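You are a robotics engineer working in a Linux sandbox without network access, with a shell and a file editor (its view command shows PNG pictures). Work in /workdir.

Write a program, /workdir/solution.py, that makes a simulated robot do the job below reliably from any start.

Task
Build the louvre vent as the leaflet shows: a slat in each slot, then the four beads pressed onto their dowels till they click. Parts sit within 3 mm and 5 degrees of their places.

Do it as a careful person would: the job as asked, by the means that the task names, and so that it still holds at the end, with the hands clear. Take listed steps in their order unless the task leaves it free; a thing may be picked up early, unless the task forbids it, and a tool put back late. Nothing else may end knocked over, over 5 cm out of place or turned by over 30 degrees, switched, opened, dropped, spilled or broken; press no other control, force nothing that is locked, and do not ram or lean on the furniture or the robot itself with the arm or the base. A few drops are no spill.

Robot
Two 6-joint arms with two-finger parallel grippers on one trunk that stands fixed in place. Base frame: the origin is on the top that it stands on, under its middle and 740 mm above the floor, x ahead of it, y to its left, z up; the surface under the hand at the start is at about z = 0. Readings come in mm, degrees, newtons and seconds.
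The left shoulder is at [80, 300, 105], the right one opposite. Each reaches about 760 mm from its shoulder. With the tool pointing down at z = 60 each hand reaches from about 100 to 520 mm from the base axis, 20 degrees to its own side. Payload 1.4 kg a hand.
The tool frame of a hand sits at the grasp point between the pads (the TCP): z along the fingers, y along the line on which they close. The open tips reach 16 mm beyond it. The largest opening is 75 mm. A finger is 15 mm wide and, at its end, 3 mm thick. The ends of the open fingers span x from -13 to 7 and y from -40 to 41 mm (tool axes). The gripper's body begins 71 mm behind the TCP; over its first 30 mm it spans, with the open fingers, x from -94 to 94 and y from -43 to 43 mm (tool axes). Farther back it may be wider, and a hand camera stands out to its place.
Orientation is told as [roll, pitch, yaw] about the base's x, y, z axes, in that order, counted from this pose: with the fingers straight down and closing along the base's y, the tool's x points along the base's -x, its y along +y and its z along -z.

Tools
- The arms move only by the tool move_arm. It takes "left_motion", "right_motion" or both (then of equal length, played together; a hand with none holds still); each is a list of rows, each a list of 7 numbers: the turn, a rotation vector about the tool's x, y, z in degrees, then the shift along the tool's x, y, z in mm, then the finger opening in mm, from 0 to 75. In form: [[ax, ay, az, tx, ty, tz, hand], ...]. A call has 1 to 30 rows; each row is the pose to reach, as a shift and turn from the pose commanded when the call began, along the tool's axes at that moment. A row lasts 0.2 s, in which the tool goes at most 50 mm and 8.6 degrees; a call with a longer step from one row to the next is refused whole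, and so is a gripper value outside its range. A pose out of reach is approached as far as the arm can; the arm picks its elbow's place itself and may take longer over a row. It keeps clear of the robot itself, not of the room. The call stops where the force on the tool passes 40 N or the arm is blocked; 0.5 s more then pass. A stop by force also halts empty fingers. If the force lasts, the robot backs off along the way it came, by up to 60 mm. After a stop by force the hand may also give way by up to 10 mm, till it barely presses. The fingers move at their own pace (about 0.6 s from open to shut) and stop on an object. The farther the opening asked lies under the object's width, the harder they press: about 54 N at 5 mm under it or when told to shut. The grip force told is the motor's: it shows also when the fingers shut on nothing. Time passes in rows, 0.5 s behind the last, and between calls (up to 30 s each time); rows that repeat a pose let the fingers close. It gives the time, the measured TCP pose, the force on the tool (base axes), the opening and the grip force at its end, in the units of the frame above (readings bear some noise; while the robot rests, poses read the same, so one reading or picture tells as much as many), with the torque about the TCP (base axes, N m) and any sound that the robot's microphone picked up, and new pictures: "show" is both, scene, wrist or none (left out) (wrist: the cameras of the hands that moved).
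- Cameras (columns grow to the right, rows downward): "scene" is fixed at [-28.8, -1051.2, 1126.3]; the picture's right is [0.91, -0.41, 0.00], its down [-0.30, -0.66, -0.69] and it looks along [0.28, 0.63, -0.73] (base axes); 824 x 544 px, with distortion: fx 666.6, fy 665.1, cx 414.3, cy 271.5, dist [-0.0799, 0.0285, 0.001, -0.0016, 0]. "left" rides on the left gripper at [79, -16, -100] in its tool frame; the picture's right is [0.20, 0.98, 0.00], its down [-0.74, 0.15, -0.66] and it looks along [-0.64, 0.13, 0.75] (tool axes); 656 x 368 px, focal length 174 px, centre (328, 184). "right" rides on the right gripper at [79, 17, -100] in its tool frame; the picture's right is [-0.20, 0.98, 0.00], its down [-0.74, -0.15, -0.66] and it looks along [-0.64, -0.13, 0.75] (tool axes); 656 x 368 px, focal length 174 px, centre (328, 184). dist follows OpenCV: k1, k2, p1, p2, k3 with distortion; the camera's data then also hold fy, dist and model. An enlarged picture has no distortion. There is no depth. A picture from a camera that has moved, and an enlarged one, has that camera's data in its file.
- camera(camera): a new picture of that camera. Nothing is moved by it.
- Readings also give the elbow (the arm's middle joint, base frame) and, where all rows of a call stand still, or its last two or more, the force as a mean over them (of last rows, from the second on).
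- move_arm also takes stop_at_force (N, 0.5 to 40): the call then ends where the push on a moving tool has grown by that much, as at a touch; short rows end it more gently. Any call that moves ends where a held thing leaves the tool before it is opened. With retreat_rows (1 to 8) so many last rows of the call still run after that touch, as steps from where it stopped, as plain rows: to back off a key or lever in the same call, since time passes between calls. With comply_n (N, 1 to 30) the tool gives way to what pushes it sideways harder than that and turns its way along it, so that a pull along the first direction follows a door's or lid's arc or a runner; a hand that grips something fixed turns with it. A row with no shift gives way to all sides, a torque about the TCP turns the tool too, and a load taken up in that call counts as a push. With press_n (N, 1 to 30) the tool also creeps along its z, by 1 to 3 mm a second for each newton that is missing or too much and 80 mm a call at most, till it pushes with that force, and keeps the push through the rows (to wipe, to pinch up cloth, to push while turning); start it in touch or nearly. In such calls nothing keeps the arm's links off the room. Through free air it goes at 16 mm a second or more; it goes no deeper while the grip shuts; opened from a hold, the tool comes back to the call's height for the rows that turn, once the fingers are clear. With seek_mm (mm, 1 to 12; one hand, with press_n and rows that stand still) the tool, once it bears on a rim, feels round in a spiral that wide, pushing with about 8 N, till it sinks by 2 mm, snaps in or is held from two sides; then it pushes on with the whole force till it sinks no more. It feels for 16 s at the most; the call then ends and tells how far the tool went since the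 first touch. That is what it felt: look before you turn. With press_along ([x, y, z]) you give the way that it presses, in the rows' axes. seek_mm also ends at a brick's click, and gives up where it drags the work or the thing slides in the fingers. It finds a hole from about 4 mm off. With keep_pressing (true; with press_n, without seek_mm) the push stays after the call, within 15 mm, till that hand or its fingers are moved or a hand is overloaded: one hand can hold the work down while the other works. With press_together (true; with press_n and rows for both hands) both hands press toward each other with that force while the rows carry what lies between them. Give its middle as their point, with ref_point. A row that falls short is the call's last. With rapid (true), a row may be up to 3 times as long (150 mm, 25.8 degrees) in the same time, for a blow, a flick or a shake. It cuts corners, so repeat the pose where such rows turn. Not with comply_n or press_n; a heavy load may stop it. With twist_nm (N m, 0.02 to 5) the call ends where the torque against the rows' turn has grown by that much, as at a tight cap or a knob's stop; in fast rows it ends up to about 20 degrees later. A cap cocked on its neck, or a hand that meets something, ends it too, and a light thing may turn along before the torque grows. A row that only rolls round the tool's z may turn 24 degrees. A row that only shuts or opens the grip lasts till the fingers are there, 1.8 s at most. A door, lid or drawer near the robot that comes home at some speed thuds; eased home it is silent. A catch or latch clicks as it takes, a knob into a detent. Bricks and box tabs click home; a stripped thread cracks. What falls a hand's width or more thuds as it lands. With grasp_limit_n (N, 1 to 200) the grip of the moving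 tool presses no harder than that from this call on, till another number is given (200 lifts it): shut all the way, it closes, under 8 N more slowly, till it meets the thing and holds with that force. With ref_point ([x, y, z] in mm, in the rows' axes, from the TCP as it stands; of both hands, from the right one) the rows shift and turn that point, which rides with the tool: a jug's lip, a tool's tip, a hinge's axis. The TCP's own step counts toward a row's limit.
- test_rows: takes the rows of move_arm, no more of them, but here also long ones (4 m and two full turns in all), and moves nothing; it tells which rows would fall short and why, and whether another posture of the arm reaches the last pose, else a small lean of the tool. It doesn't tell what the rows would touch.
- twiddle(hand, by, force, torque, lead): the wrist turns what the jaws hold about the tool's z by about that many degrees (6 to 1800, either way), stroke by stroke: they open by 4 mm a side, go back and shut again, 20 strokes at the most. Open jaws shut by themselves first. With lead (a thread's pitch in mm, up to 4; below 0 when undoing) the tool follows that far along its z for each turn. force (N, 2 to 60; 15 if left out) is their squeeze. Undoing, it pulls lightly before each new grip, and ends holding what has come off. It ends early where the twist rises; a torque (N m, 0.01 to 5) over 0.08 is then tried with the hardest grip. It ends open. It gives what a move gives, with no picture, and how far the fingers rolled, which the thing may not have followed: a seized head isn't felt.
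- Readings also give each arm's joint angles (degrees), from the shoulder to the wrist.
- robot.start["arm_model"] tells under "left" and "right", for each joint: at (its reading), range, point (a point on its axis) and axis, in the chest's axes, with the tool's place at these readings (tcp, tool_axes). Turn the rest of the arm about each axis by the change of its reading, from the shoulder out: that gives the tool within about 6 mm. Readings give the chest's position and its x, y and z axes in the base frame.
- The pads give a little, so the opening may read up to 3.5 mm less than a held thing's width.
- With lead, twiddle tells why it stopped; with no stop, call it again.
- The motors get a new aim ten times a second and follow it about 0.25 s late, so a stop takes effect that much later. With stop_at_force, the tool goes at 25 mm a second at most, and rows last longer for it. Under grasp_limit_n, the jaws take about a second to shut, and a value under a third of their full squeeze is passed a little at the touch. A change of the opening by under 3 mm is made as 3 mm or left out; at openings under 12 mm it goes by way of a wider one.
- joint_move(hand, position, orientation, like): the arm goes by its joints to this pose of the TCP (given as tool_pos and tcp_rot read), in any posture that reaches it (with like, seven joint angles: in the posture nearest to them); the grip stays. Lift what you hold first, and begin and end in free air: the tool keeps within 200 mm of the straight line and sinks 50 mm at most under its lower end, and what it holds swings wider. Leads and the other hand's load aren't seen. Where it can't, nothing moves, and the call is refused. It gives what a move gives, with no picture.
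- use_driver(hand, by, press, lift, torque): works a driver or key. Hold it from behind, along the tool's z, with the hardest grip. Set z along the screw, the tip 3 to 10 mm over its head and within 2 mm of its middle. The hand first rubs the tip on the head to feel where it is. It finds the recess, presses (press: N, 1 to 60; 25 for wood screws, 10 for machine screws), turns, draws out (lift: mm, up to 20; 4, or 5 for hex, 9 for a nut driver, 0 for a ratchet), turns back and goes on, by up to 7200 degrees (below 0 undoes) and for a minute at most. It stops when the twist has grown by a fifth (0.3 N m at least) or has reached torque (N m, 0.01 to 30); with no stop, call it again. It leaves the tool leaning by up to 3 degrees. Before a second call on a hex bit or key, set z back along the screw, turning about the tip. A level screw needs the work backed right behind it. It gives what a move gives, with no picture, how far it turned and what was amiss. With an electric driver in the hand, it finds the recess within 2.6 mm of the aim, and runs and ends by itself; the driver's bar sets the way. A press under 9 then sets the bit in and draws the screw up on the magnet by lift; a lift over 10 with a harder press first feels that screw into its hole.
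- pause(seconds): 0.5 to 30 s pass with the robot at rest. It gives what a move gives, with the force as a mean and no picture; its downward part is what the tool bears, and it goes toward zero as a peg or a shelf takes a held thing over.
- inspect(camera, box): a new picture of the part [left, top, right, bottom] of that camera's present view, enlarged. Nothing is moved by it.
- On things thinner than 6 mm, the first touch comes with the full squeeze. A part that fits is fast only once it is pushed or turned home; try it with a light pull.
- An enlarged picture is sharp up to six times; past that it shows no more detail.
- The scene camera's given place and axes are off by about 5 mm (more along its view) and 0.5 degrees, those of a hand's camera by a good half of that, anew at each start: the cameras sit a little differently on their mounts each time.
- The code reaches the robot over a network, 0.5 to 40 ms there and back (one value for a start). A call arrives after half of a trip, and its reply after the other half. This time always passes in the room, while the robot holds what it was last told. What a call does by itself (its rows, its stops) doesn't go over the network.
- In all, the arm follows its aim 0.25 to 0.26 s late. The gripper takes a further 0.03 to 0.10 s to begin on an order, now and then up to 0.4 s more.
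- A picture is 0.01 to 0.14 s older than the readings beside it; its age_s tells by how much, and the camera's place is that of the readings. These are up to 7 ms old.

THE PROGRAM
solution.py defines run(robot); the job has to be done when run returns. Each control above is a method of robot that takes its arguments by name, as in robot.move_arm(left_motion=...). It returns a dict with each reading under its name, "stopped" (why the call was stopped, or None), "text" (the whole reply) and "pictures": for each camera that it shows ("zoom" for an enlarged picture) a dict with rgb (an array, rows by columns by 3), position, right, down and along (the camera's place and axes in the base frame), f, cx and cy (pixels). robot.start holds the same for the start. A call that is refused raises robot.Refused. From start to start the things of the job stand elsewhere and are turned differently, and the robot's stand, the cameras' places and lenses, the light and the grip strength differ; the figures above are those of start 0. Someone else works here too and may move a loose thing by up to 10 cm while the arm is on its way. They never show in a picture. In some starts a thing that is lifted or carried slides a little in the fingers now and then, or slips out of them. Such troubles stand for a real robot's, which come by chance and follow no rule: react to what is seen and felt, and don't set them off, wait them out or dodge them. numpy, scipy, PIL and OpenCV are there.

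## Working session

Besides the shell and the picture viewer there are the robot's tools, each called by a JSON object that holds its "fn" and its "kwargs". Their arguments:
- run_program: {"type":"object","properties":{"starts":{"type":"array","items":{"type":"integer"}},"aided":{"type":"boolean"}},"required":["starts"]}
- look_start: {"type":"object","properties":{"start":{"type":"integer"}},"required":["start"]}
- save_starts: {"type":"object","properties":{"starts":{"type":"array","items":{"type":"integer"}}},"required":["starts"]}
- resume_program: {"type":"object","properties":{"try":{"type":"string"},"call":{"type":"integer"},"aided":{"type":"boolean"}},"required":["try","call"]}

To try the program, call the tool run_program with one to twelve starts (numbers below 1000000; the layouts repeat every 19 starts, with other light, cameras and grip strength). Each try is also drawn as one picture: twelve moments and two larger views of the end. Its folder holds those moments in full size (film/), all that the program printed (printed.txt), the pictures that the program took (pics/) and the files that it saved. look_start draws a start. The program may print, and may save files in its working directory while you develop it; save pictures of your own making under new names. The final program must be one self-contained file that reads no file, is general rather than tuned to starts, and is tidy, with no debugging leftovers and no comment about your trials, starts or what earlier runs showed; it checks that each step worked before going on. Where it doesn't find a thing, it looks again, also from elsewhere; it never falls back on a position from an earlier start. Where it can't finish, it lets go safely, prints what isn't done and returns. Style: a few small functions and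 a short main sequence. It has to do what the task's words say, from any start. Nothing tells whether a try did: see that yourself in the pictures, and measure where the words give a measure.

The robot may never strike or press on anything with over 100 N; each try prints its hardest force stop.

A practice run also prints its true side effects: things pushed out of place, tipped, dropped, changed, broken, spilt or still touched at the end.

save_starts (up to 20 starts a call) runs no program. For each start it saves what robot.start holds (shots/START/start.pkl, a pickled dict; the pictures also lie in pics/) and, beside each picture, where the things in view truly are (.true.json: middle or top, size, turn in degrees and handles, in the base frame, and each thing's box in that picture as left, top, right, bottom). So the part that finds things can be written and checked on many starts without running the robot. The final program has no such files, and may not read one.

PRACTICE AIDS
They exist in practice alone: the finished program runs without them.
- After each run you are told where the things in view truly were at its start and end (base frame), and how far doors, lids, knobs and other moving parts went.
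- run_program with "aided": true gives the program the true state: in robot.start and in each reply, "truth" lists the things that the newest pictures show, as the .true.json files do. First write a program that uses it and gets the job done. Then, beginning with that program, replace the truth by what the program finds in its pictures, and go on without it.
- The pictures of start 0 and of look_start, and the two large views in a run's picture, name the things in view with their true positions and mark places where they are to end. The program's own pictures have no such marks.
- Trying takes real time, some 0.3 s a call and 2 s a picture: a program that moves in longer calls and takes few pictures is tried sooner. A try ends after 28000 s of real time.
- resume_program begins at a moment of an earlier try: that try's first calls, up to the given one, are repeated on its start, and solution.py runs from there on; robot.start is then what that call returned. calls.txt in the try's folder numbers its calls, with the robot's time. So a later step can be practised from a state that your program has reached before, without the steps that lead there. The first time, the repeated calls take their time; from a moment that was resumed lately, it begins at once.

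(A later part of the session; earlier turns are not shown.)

```bash
cd /workdir/dev; cat p/a_*.py p/b_*.py p/c_*.py
```

```text
"""Builds the louvre vent: nine slats into the frame's slots, then four beads onto their dowels.

Lengths are mm and angles degrees. A pose is a 4x4 matrix; a twist is a shift and a rotation vector.
Things are found and followed by fitting models of their edges to the pictures.
"""
import collections
import contextlib
import copy
import functools
import itertools

import cv2
import numpy as np
from scipy.spatial import ConvexHull
from scipy.spatial.transform import Rotation

EX, EY, EZ = np.eye(3)
inv, norm = np.linalg.inv, np.linalg.norm


class Trouble(Exception):
    """A step that did not work out."""


class NoGrip(Trouble):
    """No hand can take a part where it lies."""


class Lost(Trouble):
    """A thing is no longer where it was thought to be."""

    def __init__(self, thing, how):
        super().__init__(f"the {thing.shape.name} {how}")
        self.thing = thing


# ---------------------------------------------------------------- geometry

def pose(at=(0, 0, 0), turn=(0, 0, 0)):
    at, w = np.broadcast_arrays(np.asarray(at, float), np.radians(turn))
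    angle, K = norm(w, axis=-1)[..., None, None] / np.pi, np.cross(np.eye(3), w[..., None, :])
    M = np.zeros(at.shape[:-1] + (4, 4))
    M[..., :3, :3] = np.eye(3) + np.sinc(angle) * K + np.sinc(angle / 2) ** 2 / 2 * K @ K
    M[..., :3, 3], M[..., 3, 3] = at, 1
    return M


def about(axis, angle):
    return pose(turn=np.multiply.outer(angle, axis))


def along(axis, distance):
    return pose(np.multiply.outer(distance, axis))


def twist(M):
    turn = Rotation.from_matrix(M[..., :3, :3].reshape(-1, 3, 3)).as_rotvec(degrees=True)
    return np.concatenate([M[..., :3, 3], turn.reshape(M.shape[:-2] + (3,))], -1)


def untwist(x):
    return pose(x[..., :3], x[..., 3:])


def carried(M):
    """The matrix that takes a small twist from the axes M into those that M is given in."""
    R = M[:3, :3]
    return np.block([[R, np.radians(np.cross(M[:3, 3], R.T).T)], [0 * R, R]])


def spread(*sigmas):
    return np.diag(np.square(sigmas, dtype=float))


def turned(M, X):
    return np.asarray(X, float) @ np.swapaxes(M[..., :3, :3], -1, -2)


def apply(M, X):
    return turned(M, X) + (M[..., None, :3, 3] if np.ndim(X) > 1 else M[..., :3, 3])


def unit(v):
    return v / (norm(v, axis=-1, keepdims=True) + 1e-12)


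def grid(*axes):
    return np.array(list(itertools.product(*axes)), float)


def solid(points):
    """A convex body as the planes that bound it."""
    return np.unique(ConvexHull(points).equations.round(5), axis=0)


def placed(M, solids):
    back = inv(M)
    return [planes @ back for planes in solids]


def clearance(points, solids):
    """How far each set of points stays from the solids."""
    return np.min([(points @ s[:, :3].T + s[:, 3]).max(-1).min(-1) for s in solids], axis=0)


# ---------------------------------------------------------------- the parts

# How an edge shows: the weights of brightness and redness inside against outside, and whether the sign is known.
BRIGHTER, DARKER, REDDER, ORANGE, TOP, ANY = (1, 0, 1), (-1, 0, 1), (0, 2.5, 1), (0, .45, 1), (1, 1, 1), (.45, 2.5, 0)
EDGE = np.dtype([(k, float, 3) for k in ("at", "way", "out", "face", "back", "cue")] + [("length", float), ("weight", float)])
SIDES = (-1, 1)
# A shape's pose as it rests on the bench, the level bars that it then shows (middle x, y, half length, half width),
# and how closely these tell its place.
Pattern = collections.namedtuple("Pattern", "rest level cue bars slack", defaults=[3])


class Shape:
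    """Points on a thing's visible edges, the convex bodies that it fills, and the patterns that it makes from above."""

    def __init__(self, name, *patterns, sure=.85):
        self.name, self.patterns, self.edges, self.solids = name, patterns, np.zeros(0, EDGE), []
        self.sure = sure  # the share of its edges that has to fit to rule out a look-alike

    def edge(self, a, b, out, face, cue, back=None, step=3, weight=1):
        """An edge of a face; with the face behind it given, it counts only where it is an outline."""
        a, b = np.array([a, b], float)
        length = norm(b - a)
        new = np.zeros(int(np.ceil(length / step)), EDGE)
        new["at"] = (a + b) / 2 + np.outer((np.arange(len(new)) + .5) / len(new) - .5, b - a) * max(.6, 1 - 1.6 / length)
        new["way"], new["out"], new["face"], new["cue"] = (b - a) / length, out, face, cue
        new["back"], new["length"], new["weight"] = -np.array(face) if back is None else back, length / len(new), weight
        self.edges = np.concatenate([self.edges, new])

    def hull(self, points, cue, step=3):
        """A convex body, seen by its outline. Short edges count more, as they alone tell where a bar ends."""
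        hull = ConvexHull(points)
        for i, k in np.ndindex(hull.neighbors.shape):
            face, back = hull.equations[[i, hull.neighbors[i, k]], :3]
            if i < hull.neighbors[i, k] and face @ back < .999:
                a, b = np.delete(points[hull.simplices[i]], k, 0)
                self.edge(a, b, face + back, face, cue, back, step, 1 if norm(a - b) > 50 else 2.5)
        self.solids.append(solid(points))
        return self

    def plus(self, other, M):
        """This shape with another one built in at M."""
        both, new = copy.copy(self), other.edges.copy()
        new["at"] = apply(M, new["at"])
        for name in ("way", "out", "face", "back"):
            new[name] = turned(M, new[name])
        both.edges, both.solids = np.concatenate([self.edges, new]), self.solids + placed(M, other.solids)
        return both


SLANT, FRAME_TOP, SLOT_YS = 35, 40, -147.6 + 34 * np.arange(9)
DOWELS = [(x * 76.5, y * 120) for x in SIDES for y in SIDES] + [(x * 55, y * 177) for x in SIDES for y in SIDES]


def frame_shape():
    z, run = FRAME_TOP, np.tan(np.radians(SLANT))
    shape = Shape("frame", Pattern(pose(), z, TOP, [(0, 0, 95, 195), (0, 0, -65, 165)]), sure=.6)
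    for s in SIDES:
        shape.edge((s * 95, -195, z), (s * 95, 195, z), s * EX, EZ, TOP)
        shape.edge((s * 95, -195, 0), (s * 95, 195, 0), -EZ, s * EX, REDDER, step=6)
        shape.edge((s * 65, -165, 0), (s * 65, 165, 0), -EZ, -s * EX, REDDER, step=6)
        shape.edge((-65, s * 165, z), (65, s * 165, z), -s * EY, EZ, TOP)
        shape.edge((-65, s * 165, 0), (65, s * 165, 0), -EZ, -s * EY, REDDER, step=6)
        for a, b in zip(np.r_[-165, SLOT_YS + 5.4], np.r_[SLOT_YS - 7, 165]):
            shape.edge((s * 65, a, z), (s * 65, b, z), -s * EX, EZ, TOP)
        for y in SLOT_YS:
            shape.edge((s * 73, y - 4, z), (s * 73, y + 5.4, z), -s * EX, EZ, BRIGHTER)
            shape.edge((s * 65, y + 5.4, z), (s * 73, y + 5.4, z), -EY, EZ, BRIGHTER)
            for k in SIDES:
                shape.edge(*[(s * 65, y + k * 4.14 + d * run, z - d) for d in (6, 31)], -k * EY, -s * EX, BRIGHTER, step=4)
        for k in SIDES:
            shape.edge((k * 95, s * 195, z), (k * 38, s * 195, z), s * EY, EZ, TOP)
            shape.edge((k * 95, s * 195, 0), (k * 45, s * 195, 0), -EZ, s * EY, REDDER, step=6)
        shape.solids += [solid(grid((s * 65, s * 95), (-195, 195), (0, z))), solid(grid((-95, 95), (s * 165, s * 195), (0, z)))]
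    for x, y in DOWELS:
        shape.solids.append(solid(grid((x - 2.5, x + 2.5), (y - 2.5, y + 2.5), (z, z + 10))))
        for angle in range(0, 360, 20):
            back, out, face = turned(about(EZ, [angle - 10, angle, angle + 10]), EX)
            shape.edge((x, y, z + 1) + 3.05 * out, (x, y, z + 6.5) + 3.05 * out, out, face, DARKER, back, step=2)
    return shape


def slat_shape():
    corner = np.array([(72.5, 3, 15), (70.75, 2.43, 16.75), (69.6, .93, 17.9)])
    shape = Shape("slat", Pattern(pose((0, 0, 3), (90, 0, 0)), 4, TOP, [(0, 0, 72, 18)]))
    shape.hull((grid(SIDES, SIDES, SIDES)[:, None] * corner).reshape(-1, 3), ANY, step=2)
    shape.half, shape.offsets, shape.alike = np.array([72.5, 3, 18]), (0, 15, 30, 45, -20, -40), pose(turn=np.eye(4, 3, -1) * 180)
    return shape


def bead_shape(name, half, hole, offsets):
    ends = (-half, half)
    shape = Shape(name, Pattern(pose((0, 0, 6)), 7, ORANGE, [(0, 0, half, 12)]))
    shape.hull(np.r_[grid(ends, (-12, 12), (-6, 2.4)), grid(ends, (-8.5, 8.5), [6])], ORANGE)
    for s, angle in grid(SIDES, range(0, 360, 30)):
        out, way = turned(about(EZ, angle), [EX, EY])
        rim = (s * hole, 0, 6) + 3.3 * out
        shape.edge(rim - .8 * way, rim + .8 * way, -out, EZ, BRIGHTER, weight=2.5)
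    shape.half, shape.hole, shape.offsets, shape.alike = np.array([half, 12, 6]), hole, offsets, about(EZ, [0, 180])
    return shape


@functools.cache
def holder_shape(half, places):
    """A holder's block, with slats standing at these places along it."""
    patterns = Pattern(pose(), 46, TOP, [(0, y, 72, 3) for y in places]), Pattern(pose(), 14, REDDER, [(0, 0, 50, half)])
    shape = Shape("holder", *(pattern for pattern in patterns if pattern.bars))
    shape.hull(grid((-50, 50), (-half, half), (0, 22)), REDDER)
    for y in places:
        shape = shape.plus(SLAT, pose((0, y, 28)))
    return shape


def leaflet_shape():
    shape = Shape("leaflet", Pattern(pose(), 0, BRIGHTER, [(40, 0, 40, 210)], 40), sure=.68)
    corners = np.array([(0, -210, 1), (0, 210, 1), (153, 210, 265), (153, -210, 265)], float)
    face = unit(np.cross(corners[2] - corners[1], EY))
    for a, b in zip(corners, np.roll(corners, -1, 0)):
        shape.edge(a, b, (a + b) / 2 - corners.mean(0), face, BRIGHTER, step=6)
    shape.solids.append(solid(np.r_[corners, corners * (1.25, 1, 0)]))
    return shape


@functools.cache
def hand_shape(opening):
    """The fingers' outlines and the gripper's bodies, in the tool's axes."""
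    shape, slope = Shape("hand"), unit(EZ - EX)
    for s in SIDES:
        def at(*points):
            return (np.array(points) + opening / 2 * EY) * (1, s, 1)
        shape.edge(*at((7, 3.35, 13), (7, 6.4, -4)), s * EY, EX, DARKER, step=2)
        shape.edge(*at((7, 8.05, -12), (7.15, 21.4, -44)), s * EY, EX, DARKER)
        shape.edge(*at((7, -.65, 13), (7.15, 2.8, -44)), EX - s * EY, EX, DARKER, -s * EY)
        shape.edge(*at((-6.3, -.4, 13), (-37.1, 1.4, -20)), -EX - s * EY, -s * EY, DARKER, slope)
        shape.edge(*at((7, .4, 16), (7, 2.2, 16)), EZ, EX, DARKER, step=.6)
        for part in (FINGER[:2], FINGER[1:]):
            shape.solids.append(solid(at(*np.concatenate([grid((back, 7), (0, out), [z]) for z, back, out in part]))))
    shape.solids.append(solid(grid((-94, 12), np.multiply(SIDES, max(48, opening / 2 + 28)), (-56, -200))))
    return shape


FINGER = (16, -5, 2.8), (-8, -28, 7), (-56, -80, 26)  # sections: z, the back edge's x, the thickness
FRAME, SLAT, LEAFLET = frame_shape(), slat_shape(), leaflet_shape()
LONG_BEAD = bead_shape("long bead", 164.5, 120, (45, 65, 85, 105, 130))
SHORT_BEAD = bead_shape("short bead", 88.5, 55, (0, -20, 20, 40, 65))


# ---------------------------------------------------------------- fitting shapes to pictures

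RANDOM = np.random.default_rng(0)


class View:
    """An undistorted picture, or an enlarged part of one, as brightness and redness."""

    def __init__(self, picture):
        self.rgb = picture["rgb"].astype("f4")
        self.tone = np.dstack([self.rgb.mean(2), self.rgb[..., 0] - self.rgb[..., 1]])
        self.f, self.centre, self.size = picture["f"], np.array([picture["cx"], picture["cy"]]), np.array(self.rgb.shape[1::-1])
        self.camera = pose(picture["position"])
        self.camera[:3, :3] = Rotation.from_matrix(np.transpose([picture[k] for k in ("right", "down", "along")])).as_matrix()

    def project(self, Y):
        return Y[..., :2] / np.maximum(Y[..., 2:], 1) * self.f + self.centre

    def shows(self, Y):
        return (Y[..., 2] > 20) & (abs(self.project(Y) - self.size / 2) < self.size / 2 - 3).all(-1)


def sample(image, pixels):
    return cv2.remap(image, (pixels - .5).astype("f4"), None, cv2.INTER_LINEAR, borderMode=cv2.BORDER_REPLICATE)


def hidden(Y, solids):
    """Which points, in the camera's axes, lie behind one of the solids."""
    found = np.zeros(len(Y), bool)
    for planes in solids:
        rate = Y @ planes[:, :3].T + 1e-9
        meet = -(planes[:, 3] + .3) / rate
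        found |= np.where(rate < 0, meet, 0).max(1) < np.where(rate > 0, meet, 1).min(1).clip(max=1)
    return found


def visible(view, shape, M, hiders):
    """The edge points that should show: the points, their pixels, outward directions, cues and weights."""
    edges = shape.edges
    Y = apply(M, edges["at"])
    ray = unit(Y) @ M[:3, :3]
    plain = (edges["face"] == -edges["back"]).all(1)
    seen = ((edges["face"] * ray).sum(1) * (edges["back"] * ray).sum(1) < -.03 * plain) & view.shows(Y)
    seen[seen] = ~hidden(Y[seen], placed(M, shape.solids) + hiders)
    edges, Y = edges[seen], Y[seen]
    pixels = view.project(Y)
    way, out = (view.project(Y + .1 * turned(M, edges[k])) - pixels for k in ("way", "out"))
    normal = unit(way[:, ::-1] * (-1, 1))
    normal *= np.sign((out * normal).sum(1))[:, None]
    return edges["at"], pixels, normal, edges["cue"], edges["weight"] * (norm(way, axis=1) * edges["length"] * 2.5).clip(max=1.5)


def contrast(step, cue):
    return np.where(cue[..., 2] > 0, (step * cue[..., :2]).sum(-1), norm(step * cue[..., :2], axis=-1))


def nearest_edges(view, pixels, normal, cue, reach):
    """How far along its normal each point's edge lies in the picture, and whether there is one."""
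    offsets = np.arange(-reach - 1.5, reach + 1.6, .5)
    lines = pixels[:, None] + normal[:, None] * offsets[:, None]
    tone = sum(sample(view.tone, lines + (normal[:, ::-1] * (-k, k))[:, None]) for k in (-1, 0, 1)) / 3
    steps = contrast(tone[:, :-4] - tone[:, 4:], cue[:, None])
    a, b, c, offsets = steps[:, :-2], steps[:, 1:-1], steps[:, 2:], offsets[3:-3]
    power = np.where((b >= a) & (b > c), np.minimum(b / (tone[:, 3:-3, 0] + 20), .35), 0)
    best = np.arange(len(pixels)), (power * np.exp(-.5 * (offsets / reach) ** 2)).argmax(1)
    return offsets[best[1]] + .25 * (a - c)[best] / np.minimum((a - 2 * b + c)[best], -1e-6), power[best] > .05


def refine(view, shape, M, doubt, hiders, x):
    """Moves the shape at M by a twist onto the edges. Gives the share that fits, the twist and its doubt."""
    prior = inv(doubt)
    for reach in (4, 3, 2, 1.5):
        X, pixels, normal, cue, weight = visible(view, shape, M @ untwist(x), hiders)
        if not len(X):
            return 0, x, doubt
        offset, there = nearest_edges(view, pixels, normal, cue, reach)
        found = pixels + normal * offset[:, None]
        for k in range(4):
            Y = apply(M @ untwist(x), X)
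            miss = ((view.project(Y) - found) * normal).sum(1)
            slope = view.f * np.c_[normal, -(normal * Y[:, :2]).sum(1) / Y[:, 2]] / Y[:, 2:] @ M[:3, :3]
            J = np.c_[slope, np.radians(np.cross(turned(untwist(x), X), slope))]
            trust = weight * there / (1 + (miss * (2 + k) / reach) ** 2) ** 2 / max(1, reach / 2) ** 2
            left = inv(J.T @ (J * trust[:, None]) + prior)
            x = x - left @ (J.T @ (trust * miss) + prior @ x)
    return (weight * there * (abs(miss) < .8)).sum() / (weight.sum() + 8), x, left


def guesses(view, shape, M, doubt, hiders):
    """Some twists within the doubt that lay the shape's edges roughly on the picture's."""
    X, pixels, normal, cue, weight = visible(view, shape, M, hiders)
    if weight.sum() < 5:
        return []
    chosen = RANDOM.choice(len(X), 120, p=weight / weight.sum())
    X, pixels, normal, cue = X[chosen], pixels[chosen], normal[chosen], cue[chosen]
    root, prior = np.linalg.cholesky(doubt).T, inv(doubt)
    tries = RANDOM.normal(size=(3000, 6)) @ root * 1.3
    width = np.quantile(abs(((view.project(apply(M @ untwist(tries[:100]), X)) - pixels) * normal).sum(-1)).mean(0), .9)
    if width < 1.5:
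        return []
    for shrink in (.3, .15, .08):
        blur = np.clip(width * shrink * 1.3, 1.2, 6)
        soft = cv2.GaussianBlur(view.tone, (0, 0), blur)
        at = view.project(apply(M @ untwist(tries), X))
        inner, outer = sample(soft, at - normal * blur), sample(soft, at + normal * blur)
        score = (contrast(inner - outer, cue) / (inner[..., 0] + outer[..., 0] + 40)).clip(-.03, .15).mean(1)
        best = tries[np.argsort((tries @ prior * tries).sum(1) * 3e-4 - score)[:30]]
        tries = np.r_[best, np.tile(best, (40, 1)) + RANDOM.normal(size=(1200, 6)) @ root * shrink]
    return list(best[[0, 1, 3, 9, 20]])


def locate(view, shape, M, doubt, hiders):
    """The best fit of a shape that is thought to lie at M from the camera."""
    fits = [refine(view, shape, M, doubt, hiders, x) for x in [np.zeros(6)] + guesses(view, shape, M, doubt, hiders)]
    return max(fits, key=lambda fit: fit[0] - .003 * fit[1] @ inv(doubt) @ fit[1])


BENCH_XS, BENCH_YS, CELL = np.arange(20, 720, 3), np.arange(-780, 780, 3), 3


def spots(view, camera, pattern, yaws):
    """Where on the bench a pattern shows best."""
    Y = apply(inv(camera), np.stack(np.broadcast_arrays(BENCH_XS, BENCH_YS[:, None], pattern.level), -1))
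    tone = cv2.GaussianBlur(sample(cv2.GaussianBlur(view.tone, (0, 0), .7), view.project(Y)), (0, 0), .8)
    slopes = np.array(np.gradient(tone @ np.array(pattern.cue[:2]))[::-1]) / (tone[..., 0] + 20) * view.shows(Y)
    slopes = (slopes / (norm(slopes, axis=0) + .04)).astype("f4")
    corners = [[(x + a * abs(dx), y + b * abs(dy), 0) for a, b in ((-1, -1), (1, -1), (1, 1), (-1, 1))[::int(np.sign(dx))]]
               for x, y, dx, dy in pattern.bars]
    sides = [(np.array(bar[i - 1]), np.array(bar[i])) for bar in corners for i in range(4)]
    points = np.concatenate([np.linspace(a, b, int(norm(b - a)) + 1) for a, b in sides])
    inward = np.concatenate([[np.cross(EZ, unit(b - a)) * (1 if norm(b - a) > 50 else 2.5)] * (int(norm(b - a)) + 1) for a, b in sides])
    half, scores = int(norm(points, axis=1).max() / CELL) + 1, []
    for turn in about(EZ, yaws):
        column, row = np.rint(turned(turn, points)[:, :2].T / CELL).astype(int) + half
        kernels = np.zeros((2 * half + 1, 2 * half + 1, 3), "f4")
        np.add.at(kernels, (row, column), turned(turn, inward) / len(points))
        scores.append(sum(cv2.filter2D(slopes[k], -1, kernels[..., k], borderType=cv2.BORDER_CONSTANT) for k in (0, 1)))
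    best, yaw = np.max(scores, 0), yaws[np.argmax(scores, 0)]
    peaks = np.argwhere(best == cv2.dilate(best, np.ones((11, 11))))
    peaks = peaks[np.argsort(-best[tuple(peaks.T)])[:30]]
    return [pose((BENCH_XS[j], BENCH_YS[i], 0), (0, 0, yaw[i, j])) for i, j in peaks if best[i, j] > .12]



def strange_edges(view, known):
    """How clearly an edge shows at each pixel but the known ones, as a vector at twice the edge's angle."""
    down, right = np.gradient(cv2.GaussianBlur(view.tone, (0, 0), .8), axis=(0, 1))
    z = (((right + 1j * down) * (1, 2.5) / (view.tone[..., :1] + 20)) ** 2).sum(-1)
    mask = np.ones(z.shape, "u1")
    for pixel in known.astype(int).tolist():
        cv2.circle(mask, pixel, 2, 0, -1)
    z *= mask / (abs(z) + 4e-4)
    return np.dstack([z.real, z.imag]).astype("f4")


def outline_match(view, edge_map, edges, M):
    """For many poses before the camera, how well the outline that these edges make lies on the picture's edges."""
    Y = apply(M, edges["at"])
    eye = -turned(np.swapaxes(M, 1, 2), M[:, None, :3, 3]) - edges["at"]
    seen = (edges["face"] * eye).sum(-1) * (edges["back"] * eye).sum(-1) < 0
    pixels = view.project(Y)
    way = (view.project(Y + turned(M, edges["way"])) - pixels) @ (1, 1j)
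    match = -(sample(edge_map, pixels) @ (1, -1j) * way ** 2).real / (abs(way) ** 2 + 1e-6)
    return (match * seen).sum(1) / (seen.sum(1) + 1)


def lies_free(shape, M, solids):
    """Whether a bar at these poses keeps out of the solids."""
    axis = apply(M, np.linspace(-.9, .9, 9)[:, None] * shape.half * EX)
    return (clearance(axis[..., None, :], solids) < 1).mean(-1) < .3


def landings(shape, near, pictures, solids):
    """The poses around a place, clear of the solids, in which a bar best explains the strange edges in all pictures."""
    def poses(x):
        return pose(x[:, :3]) @ about(EZ, x[:, 5]) @ about(EY, x[:, 4]) @ about(EX, x[:, 3])
    weight = shape.edges["weight"] * shape.edges["length"]
    edges = shape.edges[np.searchsorted(weight.cumsum(), np.linspace(0, weight.sum(), 160, endpoint=False))]
    x = RANDOM.normal((*near[:2, 3], 28, 0, 0, np.degrees(np.arctan2(near[1, 0], near[0, 0]))), (45, 45, 12, 6, 10, 35), (60000, 6))
    x[:, 3] += RANDOM.choice([0, 0, 0, 90, 90, -90, 45, -45, 180], len(x))
    for blur, keep, width in (5, 400, 1.5), (3, 250, 1), (2, 100, .6), (1.3, 40, .3), (.8, 20, .15), (.6, 4, 0):
        maps = [(view, cv2.GaussianBlur(edge_map, (0, 0), blur), inv(camera)) for view, camera, edge_map in pictures]
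        score = np.concatenate([sum(outline_match(view, soft, edges, back @ M) for view, soft, back in maps)
                                for M in np.array_split(poses(x), 30)])
        x = x[np.argsort(-score)[:2000]]
        x = x[lies_free(shape, poses(x), solids)]
        x = x[np.sort(np.unique(np.rint(x / (8, 8, 8, 30, 10, 8) / max(width, .4)), axis=0, return_index=True)[1])[:keep]]
        if width:
            x = np.r_[x, RANDOM.normal(np.tile(x, (8000 // keep, 1)), width * np.array([4, 4, 5, 8, 4, 2.5]))]
    return [*poses(x), *poses(x[:1] * (1, 1, 1, 0, 1, 1)), *poses(x[:1]) @ about(EX, 180)]


def locate_in_all(shape, M, shots):
    """Fits a shape near M to several pictures in turn. Gives the share that fits and the pose."""
    doubt, scores = spread(2, 2, 2, 5, 1.5, 1.5), []
    for view, camera, hiders in shots * 2:
        score, x, left = locate(view, shape, inv(camera) @ M, doubt, hiders)
        M, doubt = M @ untwist(x), left + spread(.7, .7, .7, .5, .3, .3)
        scores.append(score)
    return np.mean(scores[len(shots):]), M
```

```bash
cd /workdir/dev; cat p/d_*.py p/e_*.py
```

```text
# ---------------------------------------------------------------- arm kinematics

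SHOULDER, UPPER_ARM, FOREARM, BEND, WRIST, HAND = (20, 0, 105), 264, 252.2, 13.76, 74, (43.3, 0, 166.6)
LIMITS = np.array([[-140, -88, 2, -88, -88, -118], [140, 118, 175, 88, 88, 118]])
AXES = EZ, EY, EY, EY, EX, EZ
LINKS = pose(SHOULDER), along(EZ, UPPER_ARM), along(turned(about(EY, -BEND), EZ), FOREARM), along(EZ, WRIST), pose(), pose(HAND)


def links(q):
    """The poses of the arm's links over its foot, the last being the tool's."""
    return list(itertools.accumulate((about(a, q[..., j]) @ LINKS[j] for j, a in enumerate(AXES)), np.matmul))


def joints(tool):
    """The joint angles for tool poses over the arm's foot; the elbow is straightened past its limit out of reach."""
    wrist = apply(tool, -np.array(HAND))
    heading = np.arctan2(wrist[..., 1], wrist[..., 0])
    R = about(EZ, -np.degrees(heading)) @ tool
    pitch = np.pi - np.arctan2(R[..., 0, 2], -R[..., 2, 2])
    out = np.hypot(wrist[..., 0], wrist[..., 1]) - SHOULDER[0] - WRIST * np.sin(pitch)
    up = wrist[..., 2] - SHOULDER[2] - WRIST * np.cos(pitch)
    fold = np.arccos(np.clip((out ** 2 + up ** 2 - UPPER_ARM ** 2 - FOREARM ** 2) / (2 * UPPER_ARM * FOREARM), -1, 1))
    lean = np.arctan2(out, up) - np.arctan2(FOREARM * np.sin(fold), UPPER_ARM + FOREARM * np.cos(fold))
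    elbow = np.where(fold > .3, fold + np.radians(BEND), 0)
    return np.degrees(np.stack([heading, lean, elbow, pitch - lean - elbow, -np.arcsin(R[..., 1, 2].clip(-1, 1)),
                                np.arctan2(R[..., 1, 0], R[..., 1, 1])], -1))


def leeway(q):
    return np.minimum(q - LIMITS[0], LIMITS[1] - q).min(-1)


def levers(q):
    """For each joint, the lever on which the hand's weight hangs, in metres."""
    chain = links(q)
    return np.stack([np.cross(turned(M, a), chain[-1][..., :3, 3] / 2 + chain[-2][..., :3, 3] / 2 - before[..., :3, 3])[..., 2]
                     for a, M, before in zip(AXES, chain, [pose()] + chain)], -1) / 1000


# ---------------------------------------------------------------- an arm that learns its own errors

DOWN = about(EY, 180)
FRICTION = np.array([.14, .22, .16, .62, .66, .62])  # how far each motor trails its command
PLAY = np.array([.18, .03, .03, .02, .11, .08])  # how far each link trails its motor
QUIVER = np.array([.25, .28, .3, .65, .75, .7])
# The errors: the foot's pose, then for each joint its offset, its sag, and a rest that changes with the posture.
ERRORS = spread(10, 10, 2, .5, .5, 1, *[2] * 6, *[4] * 6, *[.2] * 6)
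READING = spread(.1, .1, .1, .05, .05, .05)


class Thing:
    """A shape with its pose on the bench and the doubt about it, in its own axes."""

    def __init__(self, shape, M=pose(), doubt=READING):
        self.shape, self.pose, self.doubt = shape, M, doubt
        self.stray = False  # whether it has been lost, and so may lie anyhow

    @property
    def solids(self):
        return placed(self.pose, self.shape.solids)

    def parts(self):
        """What can be picked up here."""
        return [self]

    def give(self, part):
        pass


class Holder(Thing):
    def __init__(self, grooves):
        self.half, self.places = 21 * grooves - 5, tuple(42 * np.arange(grooves) - 21 * (grooves - 1))
        super().__init__(holder_shape(self.half, self.places))

    def parts(self):
        return [Thing(SLAT, self.pose @ pose((0, y, 28))) for y in self.places]

    def give(self, part):
        self.places = tuple(y for y in self.places if abs(y - apply(inv(self.pose), part.pose[:3, 3])[1]) > 21)
        self.shape = holder_shape(self.half, self.places)


class Arm:
    def __init__(self, robot, side, sign):
        self.robot, self.side, self.sign = robot, side, sign
        self.foot = pose((60, 300 * sign, 0))
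        self.errors, self.doubt = np.zeros(24), ERRORS
        self.motors, self.q = np.zeros((2, 6))
        self.read(robot.start)
        self.aim, self.gap = self.motors, self.opening
        self.eye = inv(self.tool()) @ View(robot.start["pictures"][side]).camera
        self.load, self.grip, self.clicks = None, None, 0

    def read(self, reply, path=()):
        """Takes in the readings; the path that led to them tells on which side of its play each link rests."""
        for aim in path:
            self.motors = self.motors.clip(aim - 1.5 * FRICTION, aim + 1.5 * FRICTION)
            self.q = self.q.clip(self.motors - PLAY, self.motors + PLAY)
        turn = Rotation.from_euler("xyz", reply[self.side + "_tcp_rot"], degrees=True).as_rotvec(degrees=True)
        self.motors = joints(inv(self.foot) @ pose(reply[self.side + "_tool_pos"], turn) @ DOWN)
        self.q = self.q.clip(self.motors - PLAY, self.motors + PLAY)
        self.opening = reply[self.side + "_opening"]

    def bend(self, q, errors):
        return errors[..., 6:12] + errors[..., 12:18] * levers(q) + errors[..., 18:]

    def chain(self, q, errors=None):
        errors = self.errors if errors is None else errors
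        return [self.foot @ untwist(errors[..., :6]) @ M for M in links(q + self.bend(q, errors))]

    def tool(self, q=None):
        """Where the tool truly is at these joint readings."""
        return self.chain(self.q if q is None else q)[-1]

    def solve(self, tool):
        true = joints(inv(self.foot @ untwist(self.errors[:6])) @ tool)
        return true - self.bend(true - self.errors[6:12], self.errors)

    def play(self, postures, gap=None, **options):
        """Moves through the postures; gives the last reply, which is that of a stop if there was one."""
        self.gap = self.gap if gap is None else gap
        path, before = [self.aim], self.q
        for q in postures:
            steps = links(np.linspace(path[-1], q, 9))[-1]
            steps = twist(inv(steps[:-1]) @ steps[1:])
            count = 8 * max(norm(steps[:, :3], axis=1).max() / 40, norm(steps[:, 3:], axis=1).max() / 7)
            path.extend(np.linspace(path[-1], q, int(count) + 2)[1:])
        for i in range(1, len(path), 30):
            part = np.array(path[i:i + 30])
            rows = np.roll(twist(inv(links(self.aim)[-1]) @ links(part)[-1]), 3, axis=1)
            reply = self.robot.move_arm(**{self.side + "_motion": np.c_[rows, [self.gap] * len(rows)].tolist()}, **options)
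            self.read(reply, () if reply["stopped"] else part)
            self.clicks += any(sound in str(reply.get("heard")) for sound in ("snap", "click"))
            self.aim = self.motors if reply["stopped"] or "out of reach" in reply["text"] else part[-1]
            if reply["stopped"]:
                break
        keep = np.r_[np.ones(18), np.full(6, np.exp(-norm(self.q - before) / 40))]
        self.errors, self.doubt = self.errors * keep, self.doubt * np.outer(keep, keep) + ERRORS * (1 - keep ** 2)
        if self.load:
            self.load.pose = self.tool() @ self.grip
            if self.opening < 1.5:
                part, self.load = self.load, None
                raise Lost(part, "slipped out of the fingers")
        return reply

    def line(self, goal, speed=60):
        """Postures that lead the tool straight toward the goal as far as it reaches, each joint led by what its friction takes."""
        start = self.tool()
        way = twist(inv(start) @ goal)
        count = int(max(norm(way[:3]), 3 * norm(way[3:])) / speed * 5) + 2
        path = self.solve(start @ untwist(np.outer(np.linspace(0, 1, count), way)))
        path = path[np.cumsum(leeway(path) < 0) == 0]
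        if len(path) < 2:
            raise Trouble(f"the {self.side} arm is at the end of its reach")
        leads = itertools.accumulate(np.diff(path, axis=0), lambda lead, step: (lead + 6 * step).clip(-FRICTION - PLAY, FRICTION + PLAY),
                                     initial=self.aim - self.q)
        return (path + list(leads))[1:]

    def slide(self, goal, speed=60, gap=None, **options):
        return self.play(self.line(goal, speed), gap, **options)

    def settle(self, goal, shake=2.5):
        """Comes to rest at a goal nearby, in free air: a fading quiver takes the joints' friction out."""
        for _ in range(3):
            q = self.solve(goal)
            quiver = np.arange(shake, .55, -.18)
            self.play([q + QUIVER * size * (-1) ** i for i, size in enumerate(quiver)] + [q])
            close = (abs(twist(inv(goal) @ self.tool())) < (1.3, 1.3, 1.3, .5, .5, .5)).all()
            self.aim = self.aim + (self.q - self.aim) * (.25 if close else .8)
            if close:
                break
        if norm(goal[:3, 3] - self.tool()[:3, 3]) > 6:
            raise Trouble(f"the {self.side} hand doesn't get there")

    def fingers(self, gap, **options):
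        return self.play([self.aim] * 3, gap, **options)

    def view(self, box=(0, 0, 656, 368)):
        return View(self.robot.inspect(camera=self.side, box=list(box))["pictures"]["zoom"])

    def find_fingers(self):
        """Finds out how the camera truly sits against the fingers."""
        M = inv(self.eye)
        mount = carried(self.eye) @ spread(3, 3, 3, .35, .35, .35) @ carried(self.eye).T
        score, x, _ = locate(self.view((164, 130, 492, 314)), hand_shape(round(self.opening, 1)), M, mount, [])
        if score > .6:
            self.eye = inv(M @ untwist(x))
        return score > .6

    def hiders(self, things):
        camera = self.tool() @ self.eye
        return placed(inv(self.eye), hand_shape(round(self.opening, 1)).solids) + placed(inv(camera), [s for t in things for s in t.solids])

    def see(self, view, thing, others, least=.45):
        """Fits a thing that is not in this hand, and learns from it where the arm and the thing are."""
        tool = self.tool()
        to_thing = carried(inv(thing.pose) @ tool)
        effect = -to_thing @ twist(inv(tool) @ self.chain(self.q, self.errors + .01 * np.eye(24))[-1]).T / .01
        doubt = effect @ self.doubt @ effect.T + thing.doubt + to_thing @ READING @ to_thing.T
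        M = inv(tool @ self.eye) @ thing.pose
        score, x, left = locate(view, thing.shape, M, doubt, self.hiders(others))
        if score < least:
            return 0
        gain, own = self.doubt @ effect.T @ inv(doubt), thing.doubt @ inv(doubt)
        self.errors, self.doubt = self.errors + gain @ x, self.doubt - gain @ (doubt - left) @ gain.T
        if thing.doubt.any():
            thing.pose = self.tool() @ self.eye @ M @ untwist(x)
            thing.doubt = thing.doubt - own @ (doubt - left) @ own.T
        if self.load:
            self.load.pose = self.tool() @ self.grip
        return score

    def see_load(self, view, others):
        """Fits the thing in this hand. That it has turned or sunk between the pads has to fit better by some odds."""
        own, hiders, best = carried(inv(self.grip) @ along(EZ, 9)), self.hiders(others), (.4,)
        for slide, sink, swivel, odds in (2.5, .6, .6, 0), (2.5, .6, 10, .1), (6, 6, 10, .15):
            if best[0] < .9 - odds:
                doubt = own @ spread(slide, .3, sink, .6, swivel, .3) @ own.T
                score, x, _ = locate(view, self.load.shape, inv(self.eye) @ self.grip, doubt, hiders)
                best = max(best, (score - odds, x), key=lambda fit: fit[0])
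        if best[1:]:
            self.grip = self.grip @ untwist(best[1])
            self.load.pose = self.tool() @ self.grip
        return bool(best[1:])
```

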